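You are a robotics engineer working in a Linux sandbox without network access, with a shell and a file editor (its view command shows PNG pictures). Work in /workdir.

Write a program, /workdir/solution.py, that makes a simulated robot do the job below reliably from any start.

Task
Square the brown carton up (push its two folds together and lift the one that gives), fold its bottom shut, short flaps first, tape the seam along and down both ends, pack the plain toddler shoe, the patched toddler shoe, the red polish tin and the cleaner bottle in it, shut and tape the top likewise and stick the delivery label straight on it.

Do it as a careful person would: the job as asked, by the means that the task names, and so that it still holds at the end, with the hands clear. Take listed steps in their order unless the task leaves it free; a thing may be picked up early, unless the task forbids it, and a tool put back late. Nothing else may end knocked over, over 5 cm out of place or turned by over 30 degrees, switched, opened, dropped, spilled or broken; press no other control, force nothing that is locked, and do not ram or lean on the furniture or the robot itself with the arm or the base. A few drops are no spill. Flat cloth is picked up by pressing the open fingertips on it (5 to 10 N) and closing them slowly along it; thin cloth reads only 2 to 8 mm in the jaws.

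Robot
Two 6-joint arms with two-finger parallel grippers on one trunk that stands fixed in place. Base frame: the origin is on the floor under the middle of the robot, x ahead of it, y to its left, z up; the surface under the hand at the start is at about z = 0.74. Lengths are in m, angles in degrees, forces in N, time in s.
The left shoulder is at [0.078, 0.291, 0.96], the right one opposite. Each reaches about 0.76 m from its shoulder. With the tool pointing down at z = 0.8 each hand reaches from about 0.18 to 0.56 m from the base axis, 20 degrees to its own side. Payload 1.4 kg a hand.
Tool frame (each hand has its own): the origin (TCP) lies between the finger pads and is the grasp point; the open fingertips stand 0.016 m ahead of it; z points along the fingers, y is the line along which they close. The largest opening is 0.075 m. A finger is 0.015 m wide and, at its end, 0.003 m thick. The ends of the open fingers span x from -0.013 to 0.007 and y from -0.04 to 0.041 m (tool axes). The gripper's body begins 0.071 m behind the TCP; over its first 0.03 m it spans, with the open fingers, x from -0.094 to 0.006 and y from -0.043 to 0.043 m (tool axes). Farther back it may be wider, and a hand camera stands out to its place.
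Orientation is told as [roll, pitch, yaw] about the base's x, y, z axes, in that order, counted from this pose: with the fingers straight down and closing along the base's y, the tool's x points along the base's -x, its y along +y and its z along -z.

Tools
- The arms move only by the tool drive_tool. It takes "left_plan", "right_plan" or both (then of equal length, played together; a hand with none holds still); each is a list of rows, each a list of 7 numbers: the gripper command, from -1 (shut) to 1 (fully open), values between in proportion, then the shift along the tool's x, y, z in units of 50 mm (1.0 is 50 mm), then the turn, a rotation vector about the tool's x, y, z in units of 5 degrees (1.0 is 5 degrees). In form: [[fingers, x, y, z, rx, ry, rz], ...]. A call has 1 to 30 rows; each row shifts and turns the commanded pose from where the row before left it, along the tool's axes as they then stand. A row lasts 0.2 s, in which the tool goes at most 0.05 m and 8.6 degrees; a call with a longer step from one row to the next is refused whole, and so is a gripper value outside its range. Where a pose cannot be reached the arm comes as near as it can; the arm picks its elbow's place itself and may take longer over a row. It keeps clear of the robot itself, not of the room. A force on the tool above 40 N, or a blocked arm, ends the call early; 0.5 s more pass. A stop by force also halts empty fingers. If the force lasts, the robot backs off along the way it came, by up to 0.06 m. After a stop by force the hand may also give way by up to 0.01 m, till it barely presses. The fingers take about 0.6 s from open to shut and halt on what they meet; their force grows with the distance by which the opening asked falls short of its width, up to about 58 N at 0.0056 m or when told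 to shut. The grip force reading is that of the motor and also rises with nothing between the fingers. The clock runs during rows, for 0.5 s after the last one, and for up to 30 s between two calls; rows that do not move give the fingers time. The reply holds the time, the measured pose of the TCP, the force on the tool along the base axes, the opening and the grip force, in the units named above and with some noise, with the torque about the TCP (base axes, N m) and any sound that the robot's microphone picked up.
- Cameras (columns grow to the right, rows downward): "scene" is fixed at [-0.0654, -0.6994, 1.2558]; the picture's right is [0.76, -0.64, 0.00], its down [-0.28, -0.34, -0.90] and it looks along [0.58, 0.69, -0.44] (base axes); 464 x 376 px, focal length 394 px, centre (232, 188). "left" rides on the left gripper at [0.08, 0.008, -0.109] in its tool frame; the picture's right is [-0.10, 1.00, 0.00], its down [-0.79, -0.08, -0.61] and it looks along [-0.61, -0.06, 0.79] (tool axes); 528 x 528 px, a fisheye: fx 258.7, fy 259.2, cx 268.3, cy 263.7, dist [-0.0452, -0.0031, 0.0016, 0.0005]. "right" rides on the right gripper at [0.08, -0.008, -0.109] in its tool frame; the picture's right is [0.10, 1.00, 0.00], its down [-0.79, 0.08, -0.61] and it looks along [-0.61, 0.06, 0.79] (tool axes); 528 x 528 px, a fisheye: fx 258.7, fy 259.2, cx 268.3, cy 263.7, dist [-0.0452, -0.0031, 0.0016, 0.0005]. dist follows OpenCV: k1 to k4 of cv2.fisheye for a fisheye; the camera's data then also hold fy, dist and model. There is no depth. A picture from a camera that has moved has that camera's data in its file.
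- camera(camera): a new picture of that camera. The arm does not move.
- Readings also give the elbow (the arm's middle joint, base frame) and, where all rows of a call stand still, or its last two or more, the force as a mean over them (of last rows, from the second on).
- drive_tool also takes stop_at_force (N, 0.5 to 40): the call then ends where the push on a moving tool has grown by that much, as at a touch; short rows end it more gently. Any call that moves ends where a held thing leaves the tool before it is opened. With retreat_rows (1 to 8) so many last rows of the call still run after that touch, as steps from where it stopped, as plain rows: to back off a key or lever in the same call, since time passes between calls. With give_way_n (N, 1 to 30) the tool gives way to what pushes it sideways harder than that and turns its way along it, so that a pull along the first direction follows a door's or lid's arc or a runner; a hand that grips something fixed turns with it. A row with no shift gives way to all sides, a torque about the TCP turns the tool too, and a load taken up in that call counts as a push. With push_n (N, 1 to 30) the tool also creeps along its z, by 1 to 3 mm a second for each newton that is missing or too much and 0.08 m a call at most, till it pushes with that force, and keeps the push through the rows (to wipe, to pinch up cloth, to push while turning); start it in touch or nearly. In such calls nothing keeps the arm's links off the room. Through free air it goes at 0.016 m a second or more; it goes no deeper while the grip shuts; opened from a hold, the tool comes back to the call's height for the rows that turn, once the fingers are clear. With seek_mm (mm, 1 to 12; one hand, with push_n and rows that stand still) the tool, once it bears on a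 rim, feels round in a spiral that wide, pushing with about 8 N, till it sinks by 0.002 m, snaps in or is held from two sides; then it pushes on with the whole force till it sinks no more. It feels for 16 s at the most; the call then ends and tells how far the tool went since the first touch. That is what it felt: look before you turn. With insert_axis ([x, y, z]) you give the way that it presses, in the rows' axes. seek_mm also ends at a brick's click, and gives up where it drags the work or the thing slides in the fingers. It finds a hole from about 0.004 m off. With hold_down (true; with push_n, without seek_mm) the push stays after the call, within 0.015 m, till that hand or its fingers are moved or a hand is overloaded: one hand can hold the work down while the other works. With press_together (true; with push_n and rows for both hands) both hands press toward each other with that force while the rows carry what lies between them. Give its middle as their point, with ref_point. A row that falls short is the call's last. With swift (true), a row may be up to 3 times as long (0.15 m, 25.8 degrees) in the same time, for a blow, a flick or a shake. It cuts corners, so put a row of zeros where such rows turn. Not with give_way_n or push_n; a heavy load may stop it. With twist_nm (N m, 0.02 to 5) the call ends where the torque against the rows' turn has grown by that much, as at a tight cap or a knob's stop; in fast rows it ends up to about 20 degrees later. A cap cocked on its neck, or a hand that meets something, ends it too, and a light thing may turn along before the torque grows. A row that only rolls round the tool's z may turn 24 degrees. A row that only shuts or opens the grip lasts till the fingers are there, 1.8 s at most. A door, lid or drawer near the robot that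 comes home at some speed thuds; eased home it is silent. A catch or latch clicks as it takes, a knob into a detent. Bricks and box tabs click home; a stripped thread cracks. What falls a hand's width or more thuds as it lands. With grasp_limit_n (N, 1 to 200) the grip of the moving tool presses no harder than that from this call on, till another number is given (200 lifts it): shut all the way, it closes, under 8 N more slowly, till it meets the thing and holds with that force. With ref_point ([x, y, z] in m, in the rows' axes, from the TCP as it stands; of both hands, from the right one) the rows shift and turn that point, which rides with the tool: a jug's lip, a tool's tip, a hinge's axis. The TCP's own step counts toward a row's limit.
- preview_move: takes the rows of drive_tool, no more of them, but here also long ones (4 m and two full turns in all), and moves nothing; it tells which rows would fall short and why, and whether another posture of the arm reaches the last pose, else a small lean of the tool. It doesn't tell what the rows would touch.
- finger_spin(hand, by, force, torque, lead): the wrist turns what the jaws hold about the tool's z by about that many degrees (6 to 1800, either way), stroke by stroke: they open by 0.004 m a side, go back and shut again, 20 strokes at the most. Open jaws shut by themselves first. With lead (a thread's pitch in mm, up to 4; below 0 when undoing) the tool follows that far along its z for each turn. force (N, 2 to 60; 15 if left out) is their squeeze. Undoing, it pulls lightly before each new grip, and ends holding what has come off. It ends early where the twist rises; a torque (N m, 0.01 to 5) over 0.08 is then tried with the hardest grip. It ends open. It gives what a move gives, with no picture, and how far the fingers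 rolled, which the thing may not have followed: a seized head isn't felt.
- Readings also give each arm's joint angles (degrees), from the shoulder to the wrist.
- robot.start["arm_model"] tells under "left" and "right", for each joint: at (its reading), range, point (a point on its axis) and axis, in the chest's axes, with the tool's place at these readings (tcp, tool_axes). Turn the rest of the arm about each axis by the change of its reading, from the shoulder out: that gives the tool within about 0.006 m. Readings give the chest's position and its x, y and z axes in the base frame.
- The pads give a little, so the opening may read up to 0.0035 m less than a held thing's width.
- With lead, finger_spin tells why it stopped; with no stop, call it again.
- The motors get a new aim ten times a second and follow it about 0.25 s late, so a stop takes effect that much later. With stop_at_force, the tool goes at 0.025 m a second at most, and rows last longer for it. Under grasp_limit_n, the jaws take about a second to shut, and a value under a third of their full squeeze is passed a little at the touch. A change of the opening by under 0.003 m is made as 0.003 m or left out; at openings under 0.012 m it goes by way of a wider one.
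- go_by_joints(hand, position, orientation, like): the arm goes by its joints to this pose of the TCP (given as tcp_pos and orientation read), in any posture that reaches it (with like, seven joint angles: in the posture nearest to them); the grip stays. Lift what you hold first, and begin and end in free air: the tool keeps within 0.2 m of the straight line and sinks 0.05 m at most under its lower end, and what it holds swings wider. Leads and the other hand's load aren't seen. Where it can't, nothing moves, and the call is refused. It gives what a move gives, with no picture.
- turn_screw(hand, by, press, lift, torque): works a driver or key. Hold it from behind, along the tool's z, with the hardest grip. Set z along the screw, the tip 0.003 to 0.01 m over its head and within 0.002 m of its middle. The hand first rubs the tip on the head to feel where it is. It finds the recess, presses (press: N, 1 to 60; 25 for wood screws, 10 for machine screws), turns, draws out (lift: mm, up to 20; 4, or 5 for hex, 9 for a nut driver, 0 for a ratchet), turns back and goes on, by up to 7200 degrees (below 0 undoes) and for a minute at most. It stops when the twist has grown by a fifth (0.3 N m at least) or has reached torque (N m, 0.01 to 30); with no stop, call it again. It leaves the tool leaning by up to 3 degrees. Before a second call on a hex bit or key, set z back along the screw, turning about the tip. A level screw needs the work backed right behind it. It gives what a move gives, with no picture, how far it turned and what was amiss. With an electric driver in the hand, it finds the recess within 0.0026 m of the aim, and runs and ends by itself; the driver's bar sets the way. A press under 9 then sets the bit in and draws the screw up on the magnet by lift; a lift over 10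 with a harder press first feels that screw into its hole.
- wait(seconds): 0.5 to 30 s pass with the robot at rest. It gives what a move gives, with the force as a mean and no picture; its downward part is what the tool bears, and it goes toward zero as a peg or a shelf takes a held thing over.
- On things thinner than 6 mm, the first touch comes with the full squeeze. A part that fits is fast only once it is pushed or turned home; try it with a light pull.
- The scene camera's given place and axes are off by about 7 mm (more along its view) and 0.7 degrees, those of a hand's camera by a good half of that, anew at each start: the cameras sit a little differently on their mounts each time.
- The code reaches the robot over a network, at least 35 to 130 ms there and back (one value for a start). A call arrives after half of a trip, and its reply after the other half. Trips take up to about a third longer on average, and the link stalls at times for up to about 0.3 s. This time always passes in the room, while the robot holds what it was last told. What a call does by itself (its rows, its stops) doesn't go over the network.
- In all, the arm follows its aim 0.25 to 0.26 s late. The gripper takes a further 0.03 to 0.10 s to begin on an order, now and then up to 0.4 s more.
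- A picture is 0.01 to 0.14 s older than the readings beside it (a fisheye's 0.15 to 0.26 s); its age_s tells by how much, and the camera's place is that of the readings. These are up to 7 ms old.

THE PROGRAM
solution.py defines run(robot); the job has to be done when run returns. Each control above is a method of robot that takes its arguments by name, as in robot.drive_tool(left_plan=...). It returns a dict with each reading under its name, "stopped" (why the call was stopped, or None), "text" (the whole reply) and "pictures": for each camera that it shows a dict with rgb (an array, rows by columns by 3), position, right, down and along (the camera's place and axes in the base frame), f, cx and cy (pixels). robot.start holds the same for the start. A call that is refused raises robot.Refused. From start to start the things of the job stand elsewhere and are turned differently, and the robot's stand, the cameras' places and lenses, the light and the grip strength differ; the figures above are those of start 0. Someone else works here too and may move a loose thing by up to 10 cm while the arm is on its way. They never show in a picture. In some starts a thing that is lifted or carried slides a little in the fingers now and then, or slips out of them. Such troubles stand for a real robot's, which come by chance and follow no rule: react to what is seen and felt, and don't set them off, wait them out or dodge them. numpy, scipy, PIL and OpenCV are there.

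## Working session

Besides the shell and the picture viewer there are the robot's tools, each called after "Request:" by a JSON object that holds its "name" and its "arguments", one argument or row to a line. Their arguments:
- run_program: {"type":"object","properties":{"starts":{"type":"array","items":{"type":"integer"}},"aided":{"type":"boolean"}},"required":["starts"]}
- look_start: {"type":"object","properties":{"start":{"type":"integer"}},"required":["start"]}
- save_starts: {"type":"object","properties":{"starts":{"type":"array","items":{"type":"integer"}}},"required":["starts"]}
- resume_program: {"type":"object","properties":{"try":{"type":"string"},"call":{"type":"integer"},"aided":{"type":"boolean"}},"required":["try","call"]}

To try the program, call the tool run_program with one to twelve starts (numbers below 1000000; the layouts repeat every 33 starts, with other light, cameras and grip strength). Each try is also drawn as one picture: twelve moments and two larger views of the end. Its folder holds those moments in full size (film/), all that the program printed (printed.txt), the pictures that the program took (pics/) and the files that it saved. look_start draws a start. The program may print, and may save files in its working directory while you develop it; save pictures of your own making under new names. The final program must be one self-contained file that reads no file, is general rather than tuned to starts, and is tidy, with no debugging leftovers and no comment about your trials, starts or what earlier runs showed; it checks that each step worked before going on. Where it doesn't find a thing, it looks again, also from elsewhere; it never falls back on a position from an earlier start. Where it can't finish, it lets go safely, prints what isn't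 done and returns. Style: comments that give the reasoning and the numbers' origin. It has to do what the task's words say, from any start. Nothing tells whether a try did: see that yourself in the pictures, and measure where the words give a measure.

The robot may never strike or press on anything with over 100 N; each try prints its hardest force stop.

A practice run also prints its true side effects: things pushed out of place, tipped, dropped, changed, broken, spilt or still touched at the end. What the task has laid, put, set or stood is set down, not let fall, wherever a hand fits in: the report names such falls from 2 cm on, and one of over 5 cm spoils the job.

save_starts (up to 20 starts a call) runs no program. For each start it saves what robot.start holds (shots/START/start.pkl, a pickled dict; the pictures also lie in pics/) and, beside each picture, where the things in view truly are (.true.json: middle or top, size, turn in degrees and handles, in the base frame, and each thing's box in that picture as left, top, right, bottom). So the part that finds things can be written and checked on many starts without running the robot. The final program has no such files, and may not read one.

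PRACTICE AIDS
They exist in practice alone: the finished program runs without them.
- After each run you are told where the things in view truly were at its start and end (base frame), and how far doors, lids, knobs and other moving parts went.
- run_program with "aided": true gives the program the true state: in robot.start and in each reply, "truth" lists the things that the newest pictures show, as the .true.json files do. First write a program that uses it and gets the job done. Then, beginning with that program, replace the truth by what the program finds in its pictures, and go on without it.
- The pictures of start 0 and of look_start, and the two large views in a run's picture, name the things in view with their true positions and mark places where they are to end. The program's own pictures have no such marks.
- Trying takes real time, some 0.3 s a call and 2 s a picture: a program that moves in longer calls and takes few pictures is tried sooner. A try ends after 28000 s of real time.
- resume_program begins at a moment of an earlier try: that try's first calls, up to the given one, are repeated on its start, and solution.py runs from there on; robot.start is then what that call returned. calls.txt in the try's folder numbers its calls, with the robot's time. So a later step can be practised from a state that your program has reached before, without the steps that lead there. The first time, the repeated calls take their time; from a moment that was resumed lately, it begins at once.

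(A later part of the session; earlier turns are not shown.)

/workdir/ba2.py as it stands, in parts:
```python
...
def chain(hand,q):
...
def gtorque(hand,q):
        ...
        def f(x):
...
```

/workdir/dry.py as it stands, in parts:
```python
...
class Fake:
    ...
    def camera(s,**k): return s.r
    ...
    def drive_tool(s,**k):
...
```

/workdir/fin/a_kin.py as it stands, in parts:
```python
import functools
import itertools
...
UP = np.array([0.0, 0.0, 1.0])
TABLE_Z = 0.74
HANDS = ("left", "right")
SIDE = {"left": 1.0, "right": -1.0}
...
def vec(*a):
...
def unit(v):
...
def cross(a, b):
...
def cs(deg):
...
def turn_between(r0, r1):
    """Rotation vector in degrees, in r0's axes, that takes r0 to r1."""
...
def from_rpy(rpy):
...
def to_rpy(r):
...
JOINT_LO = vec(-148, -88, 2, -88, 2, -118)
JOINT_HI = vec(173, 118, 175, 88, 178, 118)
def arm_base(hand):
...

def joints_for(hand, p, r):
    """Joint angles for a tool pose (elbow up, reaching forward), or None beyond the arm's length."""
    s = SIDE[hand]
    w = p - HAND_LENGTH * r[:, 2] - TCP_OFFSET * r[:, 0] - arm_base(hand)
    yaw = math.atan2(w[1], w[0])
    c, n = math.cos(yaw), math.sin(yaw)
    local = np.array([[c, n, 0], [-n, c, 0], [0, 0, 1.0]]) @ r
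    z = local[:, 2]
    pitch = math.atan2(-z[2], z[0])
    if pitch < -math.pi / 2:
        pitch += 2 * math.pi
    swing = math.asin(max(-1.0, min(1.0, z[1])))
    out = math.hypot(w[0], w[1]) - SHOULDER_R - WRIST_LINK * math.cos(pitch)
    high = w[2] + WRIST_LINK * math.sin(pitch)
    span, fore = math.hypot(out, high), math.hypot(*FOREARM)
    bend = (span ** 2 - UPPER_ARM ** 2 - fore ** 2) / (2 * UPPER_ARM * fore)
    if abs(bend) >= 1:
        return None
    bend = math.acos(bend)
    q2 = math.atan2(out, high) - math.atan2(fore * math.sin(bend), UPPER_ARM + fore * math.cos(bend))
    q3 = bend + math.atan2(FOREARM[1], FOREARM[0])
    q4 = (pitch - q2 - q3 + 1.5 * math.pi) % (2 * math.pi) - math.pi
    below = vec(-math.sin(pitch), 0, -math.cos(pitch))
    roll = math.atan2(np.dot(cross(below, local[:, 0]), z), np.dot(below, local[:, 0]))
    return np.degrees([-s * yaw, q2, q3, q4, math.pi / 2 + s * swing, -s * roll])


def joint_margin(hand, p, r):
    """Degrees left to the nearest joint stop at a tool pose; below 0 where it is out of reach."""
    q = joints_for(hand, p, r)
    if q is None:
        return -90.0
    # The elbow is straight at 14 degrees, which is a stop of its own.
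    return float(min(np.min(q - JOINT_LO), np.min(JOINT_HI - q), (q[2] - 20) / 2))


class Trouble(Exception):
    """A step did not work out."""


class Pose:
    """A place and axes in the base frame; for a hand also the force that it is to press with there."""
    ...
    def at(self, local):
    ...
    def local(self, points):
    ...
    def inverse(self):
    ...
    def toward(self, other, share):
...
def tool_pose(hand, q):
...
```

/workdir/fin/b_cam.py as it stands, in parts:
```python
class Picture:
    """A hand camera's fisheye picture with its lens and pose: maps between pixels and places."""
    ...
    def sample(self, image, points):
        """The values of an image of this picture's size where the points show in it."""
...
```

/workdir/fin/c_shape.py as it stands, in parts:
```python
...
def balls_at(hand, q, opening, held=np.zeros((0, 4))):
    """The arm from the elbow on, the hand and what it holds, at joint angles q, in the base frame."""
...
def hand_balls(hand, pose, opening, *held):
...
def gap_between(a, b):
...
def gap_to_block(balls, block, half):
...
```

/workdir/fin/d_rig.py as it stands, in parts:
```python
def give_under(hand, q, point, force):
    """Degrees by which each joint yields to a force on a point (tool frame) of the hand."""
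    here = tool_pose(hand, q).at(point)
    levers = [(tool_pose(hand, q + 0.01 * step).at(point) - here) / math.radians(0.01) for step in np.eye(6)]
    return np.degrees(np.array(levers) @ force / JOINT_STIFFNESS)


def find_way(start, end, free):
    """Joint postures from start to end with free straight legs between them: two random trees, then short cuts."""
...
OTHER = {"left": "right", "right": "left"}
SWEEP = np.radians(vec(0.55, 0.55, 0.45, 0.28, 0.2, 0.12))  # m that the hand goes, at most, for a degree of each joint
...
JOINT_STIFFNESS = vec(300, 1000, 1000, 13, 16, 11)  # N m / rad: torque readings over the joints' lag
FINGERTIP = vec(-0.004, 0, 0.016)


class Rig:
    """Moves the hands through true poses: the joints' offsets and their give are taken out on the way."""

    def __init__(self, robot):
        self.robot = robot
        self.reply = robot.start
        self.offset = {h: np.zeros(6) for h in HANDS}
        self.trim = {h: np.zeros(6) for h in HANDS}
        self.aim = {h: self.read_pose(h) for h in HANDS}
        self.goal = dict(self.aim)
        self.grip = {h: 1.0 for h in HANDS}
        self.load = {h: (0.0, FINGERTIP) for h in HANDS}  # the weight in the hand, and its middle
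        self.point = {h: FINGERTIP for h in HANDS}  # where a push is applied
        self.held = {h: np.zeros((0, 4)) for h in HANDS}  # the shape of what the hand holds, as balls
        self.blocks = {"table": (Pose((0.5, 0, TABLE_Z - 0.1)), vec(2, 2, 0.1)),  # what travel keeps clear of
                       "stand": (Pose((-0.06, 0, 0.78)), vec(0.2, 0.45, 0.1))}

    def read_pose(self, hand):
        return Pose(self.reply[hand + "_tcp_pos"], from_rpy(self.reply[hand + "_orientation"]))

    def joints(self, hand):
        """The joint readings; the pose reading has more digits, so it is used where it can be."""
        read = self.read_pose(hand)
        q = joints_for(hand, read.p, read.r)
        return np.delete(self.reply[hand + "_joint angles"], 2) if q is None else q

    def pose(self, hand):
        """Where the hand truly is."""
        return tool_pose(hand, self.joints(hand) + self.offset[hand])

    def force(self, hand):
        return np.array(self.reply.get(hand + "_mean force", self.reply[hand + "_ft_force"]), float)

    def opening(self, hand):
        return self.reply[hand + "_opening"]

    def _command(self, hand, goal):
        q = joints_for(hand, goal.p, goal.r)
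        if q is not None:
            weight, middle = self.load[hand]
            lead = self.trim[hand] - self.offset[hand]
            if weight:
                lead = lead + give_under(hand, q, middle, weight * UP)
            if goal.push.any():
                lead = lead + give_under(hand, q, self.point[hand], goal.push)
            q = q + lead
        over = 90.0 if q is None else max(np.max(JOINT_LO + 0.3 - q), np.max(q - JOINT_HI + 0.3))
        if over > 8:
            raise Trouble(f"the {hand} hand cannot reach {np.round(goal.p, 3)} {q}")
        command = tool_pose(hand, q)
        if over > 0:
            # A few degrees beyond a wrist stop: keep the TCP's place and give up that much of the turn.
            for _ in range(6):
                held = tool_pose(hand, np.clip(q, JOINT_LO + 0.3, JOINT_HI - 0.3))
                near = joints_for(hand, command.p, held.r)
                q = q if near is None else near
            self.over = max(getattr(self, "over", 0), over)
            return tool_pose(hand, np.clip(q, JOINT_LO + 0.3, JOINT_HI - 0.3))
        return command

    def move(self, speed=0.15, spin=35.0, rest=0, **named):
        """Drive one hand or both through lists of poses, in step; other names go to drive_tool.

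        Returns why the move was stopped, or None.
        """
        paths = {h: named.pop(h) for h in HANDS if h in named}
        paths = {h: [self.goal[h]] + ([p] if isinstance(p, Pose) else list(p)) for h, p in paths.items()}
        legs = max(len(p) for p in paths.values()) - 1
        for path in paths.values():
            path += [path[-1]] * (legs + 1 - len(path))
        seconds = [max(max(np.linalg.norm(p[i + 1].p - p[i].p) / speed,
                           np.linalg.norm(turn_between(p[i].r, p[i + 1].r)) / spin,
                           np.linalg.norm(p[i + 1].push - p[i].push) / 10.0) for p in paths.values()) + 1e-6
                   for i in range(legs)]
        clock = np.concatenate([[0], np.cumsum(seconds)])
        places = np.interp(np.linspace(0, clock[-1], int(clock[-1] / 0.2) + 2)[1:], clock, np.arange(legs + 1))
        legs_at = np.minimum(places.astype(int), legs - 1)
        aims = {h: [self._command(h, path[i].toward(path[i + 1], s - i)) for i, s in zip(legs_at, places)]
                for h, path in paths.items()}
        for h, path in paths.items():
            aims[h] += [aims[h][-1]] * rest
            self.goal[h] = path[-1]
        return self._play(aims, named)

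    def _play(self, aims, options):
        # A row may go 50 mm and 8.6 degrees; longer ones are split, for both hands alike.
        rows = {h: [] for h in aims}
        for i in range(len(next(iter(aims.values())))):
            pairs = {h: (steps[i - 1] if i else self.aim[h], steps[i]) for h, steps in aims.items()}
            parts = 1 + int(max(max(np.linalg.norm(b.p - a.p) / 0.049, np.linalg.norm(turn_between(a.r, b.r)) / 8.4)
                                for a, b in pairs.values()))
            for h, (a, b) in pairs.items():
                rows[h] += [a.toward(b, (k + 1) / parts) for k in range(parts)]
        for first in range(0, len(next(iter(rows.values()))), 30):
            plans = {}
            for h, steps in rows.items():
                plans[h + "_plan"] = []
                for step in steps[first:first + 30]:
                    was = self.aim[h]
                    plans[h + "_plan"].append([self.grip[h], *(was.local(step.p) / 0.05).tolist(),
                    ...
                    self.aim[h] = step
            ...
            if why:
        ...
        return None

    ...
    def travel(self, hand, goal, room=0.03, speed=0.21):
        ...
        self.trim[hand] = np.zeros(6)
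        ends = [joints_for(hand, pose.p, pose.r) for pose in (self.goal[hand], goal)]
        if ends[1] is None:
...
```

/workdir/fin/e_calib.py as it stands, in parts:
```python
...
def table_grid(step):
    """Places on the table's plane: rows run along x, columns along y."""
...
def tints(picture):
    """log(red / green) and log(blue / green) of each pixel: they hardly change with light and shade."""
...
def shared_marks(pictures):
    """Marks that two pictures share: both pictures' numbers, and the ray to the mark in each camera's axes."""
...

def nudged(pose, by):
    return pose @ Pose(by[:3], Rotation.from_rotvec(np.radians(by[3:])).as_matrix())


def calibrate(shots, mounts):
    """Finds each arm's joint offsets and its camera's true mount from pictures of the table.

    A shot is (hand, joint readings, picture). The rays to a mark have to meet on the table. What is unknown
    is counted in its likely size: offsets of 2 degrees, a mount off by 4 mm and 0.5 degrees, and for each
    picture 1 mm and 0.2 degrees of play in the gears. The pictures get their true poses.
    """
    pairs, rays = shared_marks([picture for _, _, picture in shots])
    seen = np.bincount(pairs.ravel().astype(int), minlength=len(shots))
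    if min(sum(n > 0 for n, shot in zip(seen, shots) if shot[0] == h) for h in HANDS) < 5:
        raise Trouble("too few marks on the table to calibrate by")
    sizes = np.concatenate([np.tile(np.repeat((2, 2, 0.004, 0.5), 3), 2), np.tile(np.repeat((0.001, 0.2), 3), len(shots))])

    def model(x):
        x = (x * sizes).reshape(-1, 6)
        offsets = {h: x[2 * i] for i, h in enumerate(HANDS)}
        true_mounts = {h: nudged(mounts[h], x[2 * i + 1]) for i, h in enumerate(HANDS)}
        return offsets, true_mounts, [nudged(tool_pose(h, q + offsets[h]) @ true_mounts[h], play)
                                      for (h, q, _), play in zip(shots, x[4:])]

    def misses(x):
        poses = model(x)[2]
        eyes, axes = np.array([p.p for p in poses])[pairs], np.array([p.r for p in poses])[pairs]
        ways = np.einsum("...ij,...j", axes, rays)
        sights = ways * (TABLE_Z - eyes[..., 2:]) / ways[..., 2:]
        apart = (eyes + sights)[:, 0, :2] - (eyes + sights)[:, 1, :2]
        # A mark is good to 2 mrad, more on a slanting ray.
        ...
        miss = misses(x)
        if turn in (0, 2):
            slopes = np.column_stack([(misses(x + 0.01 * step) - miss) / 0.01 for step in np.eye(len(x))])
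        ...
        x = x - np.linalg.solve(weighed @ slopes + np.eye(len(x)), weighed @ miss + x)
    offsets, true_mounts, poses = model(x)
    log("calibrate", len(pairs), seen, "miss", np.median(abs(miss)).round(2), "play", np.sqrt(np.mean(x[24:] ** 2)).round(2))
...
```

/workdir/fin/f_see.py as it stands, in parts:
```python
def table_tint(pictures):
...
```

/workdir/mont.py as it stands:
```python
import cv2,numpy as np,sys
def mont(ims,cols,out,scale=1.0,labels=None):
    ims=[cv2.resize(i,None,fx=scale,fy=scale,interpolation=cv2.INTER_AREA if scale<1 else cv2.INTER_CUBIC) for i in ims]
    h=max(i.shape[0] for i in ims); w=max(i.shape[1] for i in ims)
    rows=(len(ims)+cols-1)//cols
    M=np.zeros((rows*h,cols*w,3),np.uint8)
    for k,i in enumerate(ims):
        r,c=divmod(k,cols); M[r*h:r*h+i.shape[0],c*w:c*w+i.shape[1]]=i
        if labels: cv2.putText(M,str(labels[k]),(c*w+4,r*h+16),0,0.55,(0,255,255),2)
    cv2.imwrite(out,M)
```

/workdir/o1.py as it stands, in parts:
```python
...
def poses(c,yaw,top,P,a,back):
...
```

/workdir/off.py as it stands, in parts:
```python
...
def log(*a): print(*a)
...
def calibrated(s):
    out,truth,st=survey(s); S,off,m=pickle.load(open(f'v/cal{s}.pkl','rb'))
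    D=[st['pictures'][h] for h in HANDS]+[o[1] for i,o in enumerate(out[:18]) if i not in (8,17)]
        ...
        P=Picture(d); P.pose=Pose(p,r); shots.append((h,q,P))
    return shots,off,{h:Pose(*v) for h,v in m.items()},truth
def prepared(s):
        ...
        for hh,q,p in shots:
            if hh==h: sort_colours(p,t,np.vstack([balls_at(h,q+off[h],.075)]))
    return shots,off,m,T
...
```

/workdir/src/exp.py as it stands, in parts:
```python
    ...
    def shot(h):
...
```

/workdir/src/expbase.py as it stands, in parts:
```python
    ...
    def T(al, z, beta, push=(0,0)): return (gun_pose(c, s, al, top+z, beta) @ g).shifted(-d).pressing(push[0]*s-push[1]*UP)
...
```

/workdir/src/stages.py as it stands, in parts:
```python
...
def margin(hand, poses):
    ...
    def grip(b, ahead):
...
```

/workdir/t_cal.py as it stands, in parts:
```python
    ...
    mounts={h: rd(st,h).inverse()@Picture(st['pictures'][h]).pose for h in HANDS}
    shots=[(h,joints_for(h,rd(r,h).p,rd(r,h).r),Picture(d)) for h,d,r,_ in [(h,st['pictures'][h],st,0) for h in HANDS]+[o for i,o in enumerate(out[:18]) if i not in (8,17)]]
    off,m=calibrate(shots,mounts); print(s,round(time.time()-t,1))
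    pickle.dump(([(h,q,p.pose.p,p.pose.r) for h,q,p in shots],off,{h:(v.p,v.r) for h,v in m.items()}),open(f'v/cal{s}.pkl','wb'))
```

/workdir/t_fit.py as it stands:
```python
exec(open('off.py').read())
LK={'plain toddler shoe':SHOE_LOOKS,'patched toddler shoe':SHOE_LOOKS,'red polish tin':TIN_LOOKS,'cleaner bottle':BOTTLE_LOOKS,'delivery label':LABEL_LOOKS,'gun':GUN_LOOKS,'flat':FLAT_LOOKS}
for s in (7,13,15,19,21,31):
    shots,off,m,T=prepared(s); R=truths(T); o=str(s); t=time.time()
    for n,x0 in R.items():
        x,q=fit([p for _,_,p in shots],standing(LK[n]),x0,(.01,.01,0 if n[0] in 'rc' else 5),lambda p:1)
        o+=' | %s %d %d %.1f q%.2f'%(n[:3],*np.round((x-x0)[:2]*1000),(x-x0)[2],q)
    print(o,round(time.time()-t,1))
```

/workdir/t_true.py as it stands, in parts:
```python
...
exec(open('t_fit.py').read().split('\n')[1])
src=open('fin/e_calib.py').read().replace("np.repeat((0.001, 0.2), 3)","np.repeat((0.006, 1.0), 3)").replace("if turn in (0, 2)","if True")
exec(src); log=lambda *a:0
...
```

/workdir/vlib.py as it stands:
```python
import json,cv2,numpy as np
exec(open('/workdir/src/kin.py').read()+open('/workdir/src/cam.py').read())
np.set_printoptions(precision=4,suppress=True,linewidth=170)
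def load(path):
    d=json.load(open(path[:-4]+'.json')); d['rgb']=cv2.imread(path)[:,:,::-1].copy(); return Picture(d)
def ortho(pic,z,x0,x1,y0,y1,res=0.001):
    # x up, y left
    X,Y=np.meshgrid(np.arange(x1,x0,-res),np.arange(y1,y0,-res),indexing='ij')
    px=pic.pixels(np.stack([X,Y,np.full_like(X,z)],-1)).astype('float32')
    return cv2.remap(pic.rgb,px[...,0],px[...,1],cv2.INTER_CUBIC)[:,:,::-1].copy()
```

```bash
cd /workdir && cat > t_model.py <<'E'
exec(open('off.py').read())
exec(open('ba2.py').read().split('for s in')[0].split('least_squares\n')[1])
OUT=pickle.load(open('v/trueposes.pkl','rb'))
def cols(h,q,mount,dr):
    P,R,ax,pt=chain(h,q); c=tool_pose(h,q)@mount; tq=gtorque(h,q)
    tw=lambda a,p: np.concatenate([np.cross(a,c.p-p)*17.45,a*5]); tr=lambda a: np.concatenate([a,[0,0,0]])
    J=[tw(a,p) for a,p in zip(ax,pt)]; G={}
    G['off_big']=J[:3]; G['off_wrist']=J[3:]; G['mount_t']=[tr(a) for a in c.r.T]; G['mount_r']=[tw(a,c.p) for a in c.r.T]
    G['base_xy']=[tr(a) for a in np.eye(3)[:2]]; G['base_z']=[tr(UP)]; G['tilt']=[tw(a,pt[0]) for a in np.eye(3)[:2]]
    G['links']=[tr(unit(P[1]-P[0])),tr(unit(P[2]-P[1])),tr(unit(P[3]-P[2]))]
    G['lat']=[tr(ax[1]),tr(np.cross(ax[1],UP))]
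    G['skew']=[tw(unit(P[1]-P[0]),P[0]),tw(unit(P[2]-P[1]),P[1]),tw(unit(P[3]-P[2]),P[2]),tw(np.cross(ax[1],UP),P[0])]
    G['comp_big']=[J[i]*tq[i]/4 for i in (1,2)]; G['comp_wrist']=[J[i]*tq[i] for i in (3,4)]
    G['back_big']=[J[i]*np.tanh(tq[i]/.05) for i in (1,2)]; G['back_wrist']=[J[i]*np.tanh(tq[i]/.05) for i in (3,4,5)]
    G['dir_big']=[J[i]*dr[i] for i in range(3)]; G['dir_wrist']=[J[i]*dr[i] for i in range(3,6)]
    for nm,ix in (('big',(0,1,2)),('wrist',(3,4,5))):
        G['sin_'+nm]=[J[i]*f(np.radians(q[i])) for i in ix for f in (np.sin,np.cos)]
        G['sin2_'+nm]=[J[i]*f(np.radians(2*q[i])) for i in ix for f in (np.sin,np.cos)]
    N={'n1':J[:1],'n23':J[1:3],'n45':J[3:5],'n6':J[5:],'npos':[tr(a) for a in np.eye(3)],'nrot':[tw(a,c.p) for a in np.eye(3)]}
    return c,G,N
D=[]
for s,(O,mounts,_,_) in OUT.items():
    for hand in HANDS:
        rows=[];prev=None
        for h,q,p,r,n in O:
            if h!=hand: continue
            dr=np.sign(q-prev) if prev is not None else np.zeros(6); prev=q if prev is not None else vec(-10,-10,75,70,90,0)
            if n>40:
                c,G,N=cols(h,q,Pose(*mounts[h]),dr); rows.append((np.concatenate([(p-c.p)*1000,c.r@turn_between(c.r,r)*5]),G,N))
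        y=np.concatenate([r[0] for r in rows]); A={k:np.vstack([np.array(r[1][k]).T for r in rows]) for k in G}; K={k:a@a.T for k,a in A.items()}
        from scipy.linalg import block_diag
        K.update({k:block_diag(*[np.array(r[2][k]).T@np.array(r[2][k]) for r in rows]) for k in N}); D.append((s,hand,y,K,A))
keys=list(K); v={k:1.0 for k in keys}
for it in range(300):
    num={k:0 for k in keys};den=dict(num);L=0
    for s,h,y,K,A in D:
        C=sum(v[k]*K[k] for k in keys); Ci=np.linalg.inv(C); a=Ci@y; L+=y@a+np.linalg.slogdet(C)[1]
        for k in keys: num[k]+=a@K[k]@a; den[k]+=np.sum(Ci*K[k])
    for k in keys: v[k]*=(num[k]/den[k])**.7
print(round(L),{k:round(float(v[k]**.5),2) for k in keys})
for s,h,y,K,A in D:
    a=np.linalg.solve(sum(v[k]*K[k] for k in keys),y); print(s,h[0],*[k+str((v[k]*A[k].T@a).round(1)) for k in A if v[k]**.5>(.5 if k in('base_xy','base_z','links','lat') else .12) and k[:3] not in ('off','mou')])
E
python3 t_model.py
```

```text
1288 {'off_big': 0.49, 'off_wrist': 1.75, 'mount_t': 3.29, 'mount_r': 0.19, 'base_xy': 4.32, 'base_z': 1.84, 'tilt': 0.64, 'links': 0.0, 'lat': 0.0, 'skew': 0.0, 'comp_big': 0.1, 'comp_wrist': 0.49, 'back_big': 0.13, 'back_wrist': 0.11, 'dir_big': 0.0, 'dir_wrist': 0.03, 'sin_big': 0.09, 'sin2_big': 0.01, 'sin_wrist': 0.01, 'sin2_wrist': 0.0, 'n1': 0.1, 'n23': 0.0, 'n45': 0.0, 'n6': 0.0, 'npos': 0.89, 'nrot': 0.15}
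7 l base_xy[0.5 3.2] base_z[-1.4] tilt[ 0.2 -1.1] comp_wrist[0.5 0.1] back_big[0. 0.]
7 r base_xy[-7.4 -0.4] base_z[-0.9] tilt[-0.2 -0.9] comp_wrist[-0.   0.4] back_big[0. 0.]
13 l base_xy[ 0.4 -1.1] base_z[-1.1] tilt[ 0.3 -0.9] comp_wrist[0.5 0.2] back_big[0. 0.]
13 r base_xy[-4.   2.4] base_z[-0.7] tilt[ 0.  -0.9] comp_wrist[0.1 0.2] back_big[0. 0.]
15 l base_xy[-7.   9.2] base_z[-1.7] tilt[ 0.5 -0.8] comp_wrist[0.5 0.2] back_big[0. 0.]
15 r base_xy[-0.7  4.8] base_z[-1.1] tilt[-0.1 -0.6] comp_wrist[0.2 0.2] back_big[0. 0.]
19 l base_xy[3.8 2.1] base_z[-1.6] tilt[-0.1 -0.8] comp_wrist[0.7 0.3] back_big[0. 0.]
19 r base_xy[5.5 0.3] base_z[-1.5] tilt[ 0.2 -1.3] comp_wrist[0.3 0.3] back_big[0. 0.]
21 l base_xy[3.6 3. ] base_z[-1.3] tilt[ 0.3 -0.6] comp_wrist[0.6 0.1] back_big[ 0. -0.]
21 r base_xy[-3.8  3. ] base_z[-0.9] tilt[-0.1 -0.6] comp_wrist[0.3 0.2] back_big[0. 0.]
31 l base_xy[-7.4 -3.5] base_z[-0.8] tilt[-0.1 -0.9] comp_wrist[ 0.4 -0. ] back_big[0. 0.]
31 r base_xy[ 5.2 -0.4] base_z[-0.3] tilt[-0.1 -0.6] comp_wrist[0.2 0.3] back_big[0. 0.]
```

```bash
cd /workdir
python3 - <<'E'
s=open('fin/e_calib.py').read()
a=s.index('def nudged'); b=s.index('    def misses(x):')
s=s[:a]+'''def calibrate(shots, mounts):
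    """Finds how both arms and their cameras truly lie, from pictures of the table, and returns them as Arms.

    A shot is (hand, joint readings, picture). The rays to a mark have to meet on the table. Each unknown is
    counted in its likely size; each picture may be off by 0.8 mm and 0.15 degrees of play in the gears.
    The pictures get their true poses.
    """
    pairs, rays = shared_marks([picture for _, _, picture in shots])
    seen = np.bincount(pairs.ravel().astype(int), minlength=len(shots))
    if min(sum(n > 0 for n, shot in zip(seen, shots) if shot[0] == h) for h in HANDS) < 5:
        raise Trouble("too few marks on the table to calibrate by")
    sizes = np.vstack([Arm.LIKELY, Arm.LIKELY, np.tile(np.repeat((0.0008, 0.15), 3), (len(shots), 1))]).ravel()

    def model(x):
        x = (x * sizes).reshape(-1, 6)
        arms = {h: Arm(h, mounts[h], x[3 * i:3 * i + 3]) for i, h in enumerate(HANDS)}
        return arms, [nudged(arms[h].pose(q) @ arms[h].mount, play) for (h, q, _), play in zip(shots, x[6:])]

'''+s[b:]
s=s.replace("poses = model(x)[2]","poses = model(x)[1]")
a=s.index('    offsets, true_mounts, poses = model(x)')
s=s[:a]+'''    arms, poses = model(x)
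    log("calibrate", len(pairs), seen, "miss", np.median(abs(miss)).round(2), "play", np.sqrt(np.mean(x[36:] ** 2)).round(2), "errors", np.sqrt(np.mean(x[:36] ** 2)).round(2))
    for (_, _, picture), pose in zip(shots, poses):
        picture.pose = pose
    return arms
'''
s=s.replace("if turn in (0, 2):","if turn in (0, 1, 4):")
open('fin/e_calib.py','w').write(s)
open('fin/a_kin.py','a').write('''

def nudged(pose, by):
    return pose @ Pose(by[:3], Rotation.from_rotvec(np.radians(by[3:])).as_matrix())


class Arm:
    """Where an arm's hand and camera truly lie for its joint readings."""

    # The likely sizes of its errors (m and degrees): the joints' zeros, the place of its foot, the camera's mount.
    LIKELY = np.array([(0.6, 0.6, 0.6, 1.8, 1.8, 1.8), (0.0045, 0.0045, 0.0015, 0.3, 0.3, 0.01), (0.0035,) * 3 + (0.3,) * 3])

    def __init__(self, hand, mount, errors=np.zeros((3, 6))):
        foot = Pose(arm_base(hand))
        self.hand, self.zeros, self.mount = hand, errors[0], nudged(mount, errors[2])
        # Pictures of the table show the feet 1.2 mm low and leaning back by 0.85 degrees on average.
        self.stand = nudged(foot, errors[1] + vec(0, 0, -0.0012, 0, -0.85, 0)) @ foot.inverse()

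    def unread(self, q):
        """What the readings leave out: the zeros, and half a degree of droop in a level wrist."""
        return self.zeros + vec(0, 0, 0, 0.5 * cs(q[1] + q[2] + q[3] - 90)[0], 0, 0)

    def pose(self, q):
        return self.stand @ tool_pose(self.hand, q + self.unread(q))

    def readings(self, pose):
        pose = self.stand.inverse() @ pose
        q = joints_for(self.hand, pose.p, pose.r)
        return None if q is None else q - self.unread(q)
''')
s=open('t_cal.py').read()
s=s.replace("off,m=calibrate","arms=calibrate").replace("off,{h:(v.p,v.r) for h,v in m.items()})","arms)")
open('t_cal.py','w').write(s)
s=open('off.py').read()
s=s.replace("S,off,m=pickle","S,arms=pickle").replace("return shots,off,{h:Pose(*v) for h,v in m.items()},truth","return shots,arms,None,truth").replace("np.vstack([balls_at(h,q+off[h],.075)])","hand_balls(h,off[h].pose(q),.075)")
open('off.py','w').write(s)
E
python3 t_cal.py | cut -c1-200; python3 t_fit.py
```

```text
calibrate 1086 [178 178 193 201 163  54 110 182 164 122 102  54  49  68  53 171 110  20] miss 0.4 play 0.78 errors 0.73
7 10.9
calibrate 1093 [184 218 168 175  91  84 136 174  46 118  61 108  38 129 109 144  95 108] miss 0.45 play 0.69 errors 0.64
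13 10.8
calibrate 830 [ 55  76 215 174 173   0 128 155 166  96 112  22  36  44   8 141  49  10] miss 0.35 play 0.52 errors 0.91
15 9.8
calibrate 1200 [147 154 191 171 130  83 123 151 163  75  79  96 119 115 145 206 138 114] miss 0.4 play 0.7 errors 0.8
19 11.0
calibrate 1224 [155 191 169 181 147  76 121 194 101 118  59  94 146  75 129 255 109 128] miss 0.4 play 0.66 errors 0.63
21 10.6
calibrate 1133 [171 162 168 193 170  31 124 206 180 120 114  73  37  78  71 195 108  65] miss 0.38 play 0.59 errors 0.88
31 10.8
7 | pla 2 2 -1.6 q0.54 | pat 2 1 0.6 q0.48 | red 2 3 0.0 q0.84 | cle 2 2 0.0 q1.15 | del 1 3 1.6 q0.53 | gun 11 4 1.1 q0.76 | fla 7 0 1.2 q0.85 0.2
13 | pla 0 3 -0.9 q0.53 | pat 0 0 0.0 q0.48 | red 1 0 0.0 q0.86 | cle 1 0 0.0 q1.08 | del 1 0 -1.1 q0.97 | gun 2 2 -0.6 q0.77 | fla 2 3 -0.2 q0.86 0.2
15 | pla 6 -6 -1.6 q0.56 | pat 4 -8 -1.6 q0.48 | red 4 -10 0.0 q0.61 | cle 6 -11 0.0 q0.53 | del 5 -9 -0.6 q0.80 | gun 2 -7 -0.3 q0.78 | fla 2 -13 0.0 q0.72 0.2
19 | pla -5 3 -2.3 q0.56 | pat -5 -1 0.5 q0.49 | red -4 0 0.0 q0.88 | cle -4 -1 0.0 q1.01 | del -4 0 0.0 q0.92 | gun -2 1 -0.3 q0.83 | fla -5 -3 -0.2 q0.92 0.2
21 | pla -1 0 0.2 q0.58 | pat -1 0 0.6 q0.48 | red 0 0 0.0 q0.87 | cle 1 -1 0.0 q0.66 | del -1 0 1.2 q0.98 | gun 2 0 0.0 q0.79 | fla 2 -4 0.3 q0.89 0.2
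31 | pla 1 4 -1.1 q0.54 | pat 1 1 -0.2 q0.49 | red 0 2 0.0 q0.86 | cle 1 2 0.0 q0.98 | del 2 2 -0.9 q0.91 | gun 2 4 0.3 q0.78 | fla 0 1 0.0 q0.85 0.2
```

```bash
cd /workdir && for r in 057 058 066; do echo "== $r"; sed -n '/^def exp/,$p' runs/${r}_start0/solution.py | cut -c1-260; done; echo == pack; cat exp_pack.py | cut -c1-260; grep -E "grip|box" runs/057_start0/log.txt | head; grep -E "^#(17[4-9]|18[0-9]|19[01]) " runs/057_start0/log.txt | sed -E 's/ (ba|fr|le|ri)[tb]f=-?[0-9.]+//g; s/, /,/g' | cut -c1-170
```

```text
== 057
def exp(spy, rig):
    tip_over(spy, rig, level((0.439,-0.167), 140), level((0.30,-0.15), 88))
    rig.travel("left", parked("left"))
    spy.camera(camera="scene")
    log([(k,v["centre"],v.get("yaw"),v.get("tilt")) for k,v in spy.now.items() if "wall" in k or "carton" in k])
== 058
def exp(spy, rig):
    stand_up(spy, rig, Pose((0.451,-0.150,0.829), rot_z(-3)), (0.39,-0.29), 8, foot=0.058)
    spy.camera(camera="scene")
    log([(k,v["centre"],v.get("yaw"),v.get("tilt")) for k,v in spy.now.items() if "wall" in k or "carton" in k])
    carton_block(rig, level((0.39,-0.29),98), 0.2); rig.travel("right", parked("right"))
    for t,d,dn in (((0.385,0.12,0.76),0.22,65),((0.385,0.12,0.76),0.22,35),((0.565,0.185,0.815),0.2,55),((0.565,0.185,0.815),0.2,20),((0.687,0.007,0.78),0.3,25)):
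        rig.travel("left", view_pose("left", vec(*t), d, dn)); spy.camera(camera="left")
== 066
def exp(spy, rig):
    fake = "Fake" in type(spy.robot).__name__
    rig.fingers(left=0.03, right=0.03, grasp_limit_n=200, rows=1)
    if not fake: rig.anchor("left"); rig.anchor("right")
    box = level((0.411, -0.289), 100); W = level((0.41, -0.175), 122); spy.expect = ((0.42, -0.17), 122)
    shift_carton(spy, rig, box, W, 0.198)
    rig.travel("right", parked("right"))
    box = true_box(spy)
    fold_short(spy, rig, box, 0.110)
    box = true_box(spy)
    fold_long(spy, rig, box, 0.114)
    spy.expect = ((0.43, -0.17), 130)
    box = true_box(spy)
    if abs(heading(box.r[:,0]) - 125) > 16: return
    G2 = Pose((0.385, -0.617, 0.769), rot_z(35))
    retake_gun(spy, rig, G2)
    tape_seam(spy, rig, box, 0.116)
    lay_gun(spy, rig, G2); rig.travel("right", parked("right"))
    spy.camera(camera="scene"); spy.camera(camera="right")
== pack
def exp(spy, rig):
    spy.verbose = False; spy.expect = ((0.406, -0.293), 99)
    box = level((0.406, -0.293), 99); carton_block(rig, box, 0.205)
    for n in GOODS: good_block(rig, n, true_good(spy, n))
    rig.blocks["feeder"] = (Pose((0.58,0.185,0.777)), vec(0.07,0.055,0.04))
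    rig.travel("right", parked("right"))
    stage = level((0.42, -0.06), 10); X = vec(1, 0, 0)
    def look(n):
        if "Fake" in type(spy.robot).__name__: return stage
        spy.camera(camera="left"); show(spy, n, stage); return true_good(spy, n)
    def P(s, f, z, tilt, r): return tipped(vec(s, f, z), rot(X, -tilt) @ r)
    n = "plain toddler shoe"; fetch(spy, rig, n, stage); r = leaning(7, 0)
    put_in(spy, rig, n, box, look(n), P(-0.03, -0.019, 0.026, 28, r), [P(-0.01, -0.04, 0.25, 28, r), P(-0.01, -0.05, 0.08, 28, r), P(-0.004, -0.06, 0.042, 28, r), P(0.002, -0.068, 0.034, 28, r)], 0.016)
    rig.travel("right", parked("right"))
    n = "patched toddler shoe"; fetch(spy, rig, n, stage); r = leaning(0, 0)
    put_in(spy, rig, n, box, look(n), P(-0.03, -0.017, 0.028, 0, r), [P(-0.01, 0.0, 0.255, 8, r), P(-0.01, 0.01, 0.08, 4, r), P(-0.004, 0.02, 0.045, 2, r), P(0.002, 0.028, 0.036, 1, r)], 0.02)
    rig.travel("right", parked("right"))
    n = "red polish tin"; fetch(spy, rig, n, stage); src = Pose(look(n).p, rot_z(0)); r = leaning(180, 35)
    put_in(spy, rig, n, box, src, P(0.003, 0, 0.008, 0, leaning(0, 35)), [P(-0.068, 0, 0.235, 7, r), P(-0.068, 0, 0.08, 7, r), P(-0.072, -0.002, 0.03, 7, r), P(-0.075, -0.002, 0.019, 7, r)], 0.068)
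    rig.travel("right", parked("right"))
    n = "cleaner bottle"; fetch(spy, rig, n, stage); src = Pose(look(n).p, rot_z(20)); r = leaning(180, 0)
    put_in(spy, rig, n, box, src, P(-0.006, 0, 0.048, 0, leaning(0, 0)), [P(0.004, -0.01, 0.275, 14, r), P(0.004, 0, 0.13, 4, r), P(0.004, 0, 0.07, 0, r), P(0.004, 0, 0.057, 0, r)], 0.052)
    rig.travel("right", parked("right"))
    spy.verbose = True; spy.camera(camera="scene")
    a = rig.aim["right"].shifted(vec(0.005, 0, 0))
    if "Fake" not in type(spy.robot).__name__:
        r = spy.go_by_joints(hand="right", position=a.p.tolist(), orientation=to_rpy(a.r).tolist()); log(a.p, r["right_tcp_pos"], r["clock"], r["text"][-300:])
grip [[25, 34, 40, 39, 37, 36, 37, 35, 32, 29, 26, 22], [28, 36, 41, 44, 49, 45, 43, 44, 46, 49, 51, 51]]
#175 t439 L[0.296,-0.046,0.944] F[3,-3,0] o74 e[-2,1,-2] R[0.424,-0.598,0.872] F[0,1,0] o75 e[0,-3,-1]  lew=92.1 C[0.387,-0.234,0.881] y-40 t90
#176 t442 L[0.288,-0.147,0.972] F[-2,4,-1] o74 e[-1,-1,-1]  lew=92.1 C[0.387,-0.234,0.881] y-40 t90
#177 t447 R[0.497,-0.303,0.972] F[-6,3,-1] o75 e[-2,-4,2]  lew=92.1 riw=92.1 C[0.387,-0.234,0.881] y-40 t90
#178 t448 L[0.297,-0.152,0.957] F[-3,4,0] o74 e[1,1,-1] R[0.488,-0.296,0.954] F[6,-3,1] o75 e[-3,-4,-1]  lew=92.1 riw=92.1 C[0.387,-0.234,0.881] y-40 t90
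#179 t449 L[0.297,-0.154,0.959] F[-3,3,-1] o74 e[2,0,-1] R[0.489,-0.293,0.955] F[-2,0,-1] o75 e[-4,-4,0]  lew=92.1 riw=92.1 C[0.387,-0.234,0.881] y-40 t90
#180 t452 L[0.31,-0.164,0.961] F[-6,6,-1] o75 e[-14,14,-20] R[0.477,-0.281,0.956] F[3,-3,-1] o75 e[18,-15,-5]  lew=92.1 riw=92.1 C[0.388,-0.234,0.882] y-40 t90
#181 t455 L[0.33,-0.076,1.02] F[0,2,0] o75 e[-7,15,-17] R[0.381,-0.271,1.017] F[5,-7,1] o75 e[11,-17,-5]  lew=92.1 riw=92.1 C[0.326,-0.18,0.975] y-77 t151
#182 cam scene  lew=92.1 riw=92.1 C[0.326,-0.18,0.974] y-77 t150
#183 t457 L[0.345,-0.049,1.017] F[2,4,0] o75 e[1,13,-14] R[0.326,-0.25,1.019] F[2,-7,0] o75 e[4,-15,-5]  lew=92.1 riw=92.1 C[0.306,-0.146,0.973] y-95 t148
#184 cam scene  lew=92.1 riw=92.1 C[0.306,-0.146,0.973] y-95 t148
#185 t460 L[0.422,-0.051,0.987] F[-4,7,-1] o75 e[1,13,-12] R[0.404,-0.252,0.989] F[-4,-4,-2] o75 e[4,-17,-5]  lew=92.1 riw=92.1 C[0.383,-0.148,0.952] y-95 t163
#186 cam scene  lew=92.1 riw=92.1 C[0.383,-0.148,0.952] y-95 t163
#187 t463 L[0.485,-0.057,0.941] F[-5,8,2] o75 e[2,10,-7] R[0.468,-0.256,0.94] F[-4,-6,0] o75 e[4,-20,-4]  lew=92.1 riw=92.1 C[0.45,-0.154,0.917] y-93 t179
#188 cam scene  lew=92.1 riw=92.1 C[0.45,-0.154,0.917] y-93 t179
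#189 t466 L[0.486,-0.022,0.949] F[5,-3,1] o74 e[1,0,-2] R[0.469,-0.286,0.954] F[-1,0,-1] o75 e[-2,-3,1]  lew=92.1 riw=92.1 C[0.451,-0.153,0.915] y-93 t180
#190 t469 L[0.368,0.358,1.18] F[1,-1,0] o74 e[1,2,-2]  lew=92.1 riw=92.1 C[0.451,-0.153,0.915] y-93 t180
#191 cam scene  lew=92.1 riw=92.1 C[0.451,-0.153,0.915] y-93 t180
```

```bash
cd /workdir && python3 - <<'E'
s=open('fin/d_rig.py').read()
a=s.index('class Rig:')
s=s[:a]+'''class Rig:
    """Moves the hands through true poses: the arms' errors and their give are taken out on the way."""

    def __init__(self, robot):
        self.robot, self.reply = robot, robot.start
        self.aim = {h: self.read_pose(h) for h in HANDS}  # what the controller was last told, as it reads it
        self.arms = {h: Arm(h, self.aim[h].inverse() @ Picture(robot.start["pictures"][h]).pose) for h in HANDS}
        self.goal = {h: self.pose(h) for h in HANDS}
        self.adrift = {h: False for h in HANDS}
        self.trim = {h: np.zeros(6) for h in HANDS}
        self.grip = {h: 1.0 for h in HANDS}
        self.load = {h: NO_LOAD for h in HANDS}
        self.blocks = {"table": (Pose((0.5, 0, TABLE_Z - 0.1)), vec(2, 2, 0.1)),  # what travel keeps clear of
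                       "stand": (Pose((-0.06, 0, 0.78)), vec(0.2, 0.45, 0.1))}

    def read_pose(self, hand):
        return Pose(self.reply[hand + "_tcp_pos"], from_rpy(self.reply[hand + "_orientation"]))

    def joints(self, hand):
        """The joint readings; the pose reading has more digits, so it is used where it can be."""
        q = joints_for(hand, self.read_pose(hand))
        return np.delete(self.reply[hand + "_joint angles"], 2) if q is None else q

    def pose(self, hand):
        """Where the hand truly is."""
        return self.arms[hand].pose(self.joints(hand))

    def opening(self, hand):
        return self.reply[hand + "_opening"]

    def wait(self, seconds):
        self.reply = self.robot.wait(seconds=seconds)

    def picture(self, hand):
        self.wait(0.5)  # a picture is up to 0.26 s old, and the hand has to be at rest by then
        picture = Picture(self.robot.camera(camera=hand)["pictures"][hand])
        picture.pose = self.pose(hand) @ self.arms[hand].mount
        return picture

    def _command(self, hand, goal):
        q, load = self.arms[hand].readings(goal), self.load[hand]
        if q is not None:
            q = q + self.trim[hand] + give_under(hand, q, load.middle, load.weight * UP) + give_under(hand, q, load.point, goal.push)
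        if q is None or max(np.max(JOINT_LO - q), np.max(q - JOINT_HI)) > 8:
            raise Trouble(f"the {hand} hand cannot reach {np.round(goal.p, 3)}")
        # A few degrees beyond a wrist stop: keep the TCP's place and give up that much of the turn.
        place, low, high = tool_pose(hand, q).p, JOINT_LO + 0.3, JOINT_HI - 0.3
        for _ in range(6):
            if np.all((low <= q) & (q <= high)):
                break
            near = joints_for(hand, Pose(place, tool_pose(hand, np.clip(q, low, high)).r))
            q = q if near is None else near
        return tool_pose(hand, np.clip(q, low, high))

    def move(self, speed=0.15, spin=35.0, rest=0, **named):
        """Drives one hand or both through lists of poses, in step; other names go to drive_tool."""
        paths = {h: named.pop(h) for h in HANDS if h in named}
        paths = {h: [self.goal[h]] + ([p] if isinstance(p, Pose) else list(p)) for h, p in paths.items()}
        legs = max(len(p) for p in paths.values()) - 1
        for path in paths.values():
            path += [path[-1]] * (legs + 1 - len(path))
        seconds = [max(max(np.linalg.norm(p[i + 1].p - p[i].p) / speed,
                           np.linalg.norm(turn_between(p[i].r, p[i + 1].r)) / spin,
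                           np.linalg.norm(p[i + 1].push - p[i].push) / 10.0) for p in paths.values()) + 1e-6
                   for i in range(legs)]
        clock = np.concatenate([[0], np.cumsum(seconds)])
        places = np.interp(np.linspace(0, clock[-1], int(clock[-1] / 0.2) + 2)[1:], clock, np.arange(legs + 1))
        legs_at = np.minimum(places.astype(int), legs - 1)
        aims = {h: [self._command(h, path[i].toward(path[i + 1], s - i)) for i, s in zip(legs_at, places)]
                for h, path in paths.items()}
        for h, path in paths.items():
            aims[h] += [aims[h][-1]] * rest
            self.goal[h] = path[-1]
        return self._play(aims, named)

    def _play(self, aims, options):
        """Sends the aims as rows. Returns whether a touch that was asked for ended them; any other stop is trouble."""
        rows = {h: [] for h in aims}
        for i in range(len(next(iter(aims.values())))):
            # A row may go 50 mm and 8.6 degrees; longer ones are split, for both hands alike.
            pairs = {h: (steps[i - 1] if i else self.aim[h], steps[i]) for h, steps in aims.items()}
            parts = 1 + int(max(max(np.linalg.norm(b.p - a.p) / 0.049, np.linalg.norm(turn_between(a.r, b.r)) / 8.4)
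                                for a, b in pairs.values()))
            for h, (a, b) in pairs.items():
                rows[h] += [a.toward(b, (k + 1) / parts) for k in range(parts)]
        for first in range(0, len(next(iter(rows.values()))), 30):
            plans = {}
            for h, steps in rows.items():
                plans[h + "_plan"] = []
                for step in steps[first:first + 30]:
                    was = self.aim[h]
                    plans[h + "_plan"].append([self.grip[h], *(was.local(step.p) / 0.05).tolist(),
                                               *(turn_between(was.r, step.r) / 5).tolist()])
                    self.aim[h] = step
            self.reply = self.robot.drive_tool(**plans, **options)
            why = self.reply["stopped"] or ("a row fell short" if "short" in self.reply["text"] else None)
            if why:
                # The controller has taken about the places that both hands got to as their new aims.
                self.aim = {h: self.read_pose(h) for h in HANDS}
                self.goal = {h: self.pose(h) for h in HANDS}
                self.adrift = {h: True for h in HANDS}
                if "stop_at_force" not in options:
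                    raise Trouble(f"a move was stopped: {why}")
                return True
        return False

    def balls(self, hand, pose=None, opening=None):
        opening = (self.grip[hand] + 1) * 0.0375 if opening is None else opening
        return balls_at(hand, joints_for(hand, pose or self.goal[hand]), opening, self.load[hand].balls)

    def room(self, balls, *but):
        """The least gap between the balls and the known things, but for those whose names begin so."""
        return min(gap_to_block(balls, *block) for name, block in self.blocks.items() if not name.startswith(but))

    def travel(self, hand, goal, room=0.03, speed=0.21):
        """Free travel by the joints, round the known things and the other arm."""
        self.anchor(hand)
        other, opening = self.balls(OTHER[hand]), (self.grip[hand] + 1) * 0.0375

        def gaps(q):
            balls = balls_at(hand, q, opening, self.load[hand].balls)
            return balls[0, :3], vec(gap_between(balls, other), *(gap_to_block(balls, *b) for b in self.blocks.values()))

        def clear(q):
            # Near either end less room will do, but it has to grow with the distance from there.
            tip, have = gaps(q)
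            need = [gap - 0.003 + 0.3 * np.linalg.norm(tip - place) for place, gap in at_ends]
            return np.all(have >= np.minimum(room, np.min(need, axis=0)))

        def free(a, b):
            shares = np.linspace(0, 1, 2 + int(np.abs((b - a) * SWEEP).sum() / 0.02))[1:]
            return all(clear(a + (b - a) * k) for k in shares[np.argsort(abs(shares - 0.5))])

        self.trim[hand] = np.zeros(6)
        ends = [joints_for(hand, pose) for pose in (self.goal[hand], goal)]
        if ends[0] is None or ends[1] is None:
            raise Trouble(f"the {hand} hand cannot reach {np.round(goal.p, 3)}")
        at_ends = [gaps(q) for q in ends]
        way = find_way(*ends, free)
        if way is None:
            raise Trouble(f"the {hand} hand finds no free way to {np.round(goal.p, 3)}")
        poses = [tool_pose(hand, a + (b - a) * k) for a, b in zip(way, way[1:])
                 for k in np.linspace(0, 1, 2 + int(np.abs(b - a).max() / 5))[1:]]
        self.move(speed=speed, spin=speed * 180, **{hand: poses})

    def park(self, *hands):
        for h in hands:
            if np.linalg.norm(self.goal[h].p - tool_pose(h, PARKED).p) > 0.01:
                self.travel(h, tool_pose(h, PARKED))

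    def anchor(self, hand):
        """In free air, after a stop: make the controller's aim known again, for rows only tell steps from it."""
        if self.adrift[hand]:
            read = self.read_pose(hand)
            self.reply = self.robot.go_by_joints(hand=hand, position=read.p.tolist(), orientation=to_rpy(read.r).tolist())
            self.aim[hand], self.goal[hand], self.adrift[hand] = read, self.pose(hand), False

    def settle(self, *hands):
        """In free air: lead the joints by what friction and sag have left them short of the goal."""
        for h in hands:
            miss = self.arms[h].readings(self.goal[h]) - self.joints(h)
            self.trim[h] = np.clip(self.trim[h] + 0.8 * miss, -4, 4)
        self.move(**{h: self.goal[h] for h in hands})

    def fingers(self, rows=3, force=200, **openings):
        """Sets the openings (in m; 0 shuts) of one hand or both, and the most that they squeeze with."""
        for h, opening in openings.items():
            self.grip[h] = float(np.clip(opening / 0.0375 - 1, -1, 1))
        self._play({h: [self.aim[h]] * rows for h in openings}, {"grasp_limit_n": force})
'''
s=s.replace('''FINGERTIP = vec(-0.004, 0, 0.016)
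''','''PARKED = vec(-10, -10, 75, 70, 90, 0)  # out of the other hand's way and of its pictures
# A fingertip's middle and its corners: at the foot of the ramp, and at the end of the straight edge.
FINGERTIP, RAMP_END, EDGE_END = vec(-0.004, 0, 0.016), vec(-0.008, 0, 0.016), vec(0.001, 0, 0.016)

# What a hand holds, in the tool frame: its shape, its weight in N and middle, and the point that it pushes with.
Load = collections.namedtuple("Load", "balls weight middle point", defaults=(np.zeros((0, 4)), 0.0, FINGERTIP, FINGERTIP))
NO_LOAD = Load()
''')
s=s.replace('''    here = tool_pose(hand, q).at(point)
''','''    if not force.any():
        return np.zeros(6)
    here = tool_pose(hand, q).at(point)
''')
open('fin/d_rig.py','w').write(s)
s=open('fin/a_kin.py').read()
s=s.replace("import functools","import collections\nimport functools")
s=s.replace("def joints_for(hand, p, r):","def joints_for(hand, pose):").replace("    s = SIDE[hand]\n    w = p -","    s, r = SIDE[hand], pose.r\n    w = pose.p -")
a=s.index('def joint_margin'); b=s.index('class Trouble')
s=s[:a]+'''def margin(hand, *poses):
    """Degrees left to the nearest joint stop in these tool poses; below 0 where one is out of reach."""
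    least = 90.0
    for pose in poses:
        q = joints_for(hand, pose)
        if q is None:
            return -90.0
        least = min(least, np.min(q - JOINT_LO), np.min(JOINT_HI - q), (q[2] - 20) / 2)  # the elbow is straight at 14
    return float(least)


'''+s[b:]
s=s.replace("""        pose = self.stand.inverse() @ pose
        q = joints_for(self.hand, pose.p, pose.r)""","""        q = joints_for(self.hand, self.stand.inverse() @ pose)""")
open('fin/a_kin.py','w').write(s)
s=open('fin/c_shape.py').read()
s=s.replace("joints_for(hand, pose.p, pose.r)","joints_for(hand, pose)")
open('fin/c_shape.py','w').write(s)
s=open('t_cal.py').read(); s=s.replace("joints_for(h,rd(r,h).p,rd(r,h).r)","joints_for(h,rd(r,h))"); open('t_cal.py','w').write(s)
E
python3 - <<'E'
exec(open('off.py').read())
# card lean by plane sweep, and free map
ims=[]
for s in (7,13,15,19,21,31):
    shots,arms,_,T=prepared(s); g=table_grid(0.005); seen=0
    for h in HANDS:
        t0=table_tint([p for hh,q,p in shots if hh==h])
        for hh,q,p in shots:
            if hh!=h: continue
            u,v=np.moveaxis(tints(p)-t0,-1,0); paint=(u<.25)&(abs(v+.3*np.maximum(u,0))<.06)&(p.rgb.max(-1)>25)&(p.hidden==0)
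            paint=cv2.morphologyEx(paint.astype('uint8'),cv2.MORPH_OPEN,np.ones((3,3)))
            seen=seen+p.sample(paint,g)*(np.linalg.norm(g-p.pose.p,axis=-1)<.75)
    bare=ndimage.binary_opening(ndimage.binary_closing(seen>0,np.ones((4,4))),np.ones((3,3)))
    im=np.dstack([bare*120,np.clip(seen*40,0,255),bare*0]).astype('uint8'); ims.append(im[::-1,::-1])
mont(ims,3,'v/m1.png',1.5)
shots,arms,_,T=prepared(19); P=[shots[i][2] for i in (10,15,16)]
res=[]
for lean in range(15,55,3):
  for x0 in np.arange(.58,.64,.005):
    a,b=np.meshgrid(np.arange(.03,.22,.003),np.arange(-.3,-.05,.003)); g=np.stack([x0+a*cs(lean)[1],b,.74+a*cs(lean)[0]],-1)
    I=[p.sample(p.rgb[...,2].astype('float32'),g) for p in P]; ok=[p.sample(p.hidden,g)==0 for p in P]
    res.append((sum(np.corrcoef(I[i][ok[i]&ok[j]],I[j][ok[i]&ok[j]])[0,1] for i,j in((0,1),(1,2),(0,2))),lean,x0))
print(sorted(res)[-3:])
E
```

```text
[(np.float64(nan), 48, np.float64(0.64)), (np.float64(nan), 51, np.float64(0.64)), (np.float64(nan), 54, np.float64(0.64))]
numpy/lib/_function_base_impl.py:3065: RuntimeWarning: invalid value encountered in divide
  c /= stddev[:, None]
numpy/lib/_function_base_impl.py:3066: RuntimeWarning: invalid value encountered in divide
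  c /= stddev[None, :]
numpy/lib/_function_base_impl.py:571: RuntimeWarning: Mean of empty slice.
  avg = a.mean(axis, **keepdims_kw)
numpy/_core/_methods.py:136: RuntimeWarning: invalid value encountered in divide
  ret = um.true_divide(
numpy/lib/_function_base_impl.py:3057: RuntimeWarning: Degrees of freedom <= 0 for slice
  c = cov(x, y, rowvar, dtype=dtype)
numpy/lib/_function_base_impl.py:2914: RuntimeWarning: divide by zero encountered in divide
  c *= np.true_divide(1, fact)
numpy/lib/_function_base_impl.py:2914: RuntimeWarning: invalid value encountered in multiply
  c *= np.true_divide(1, fact)
```

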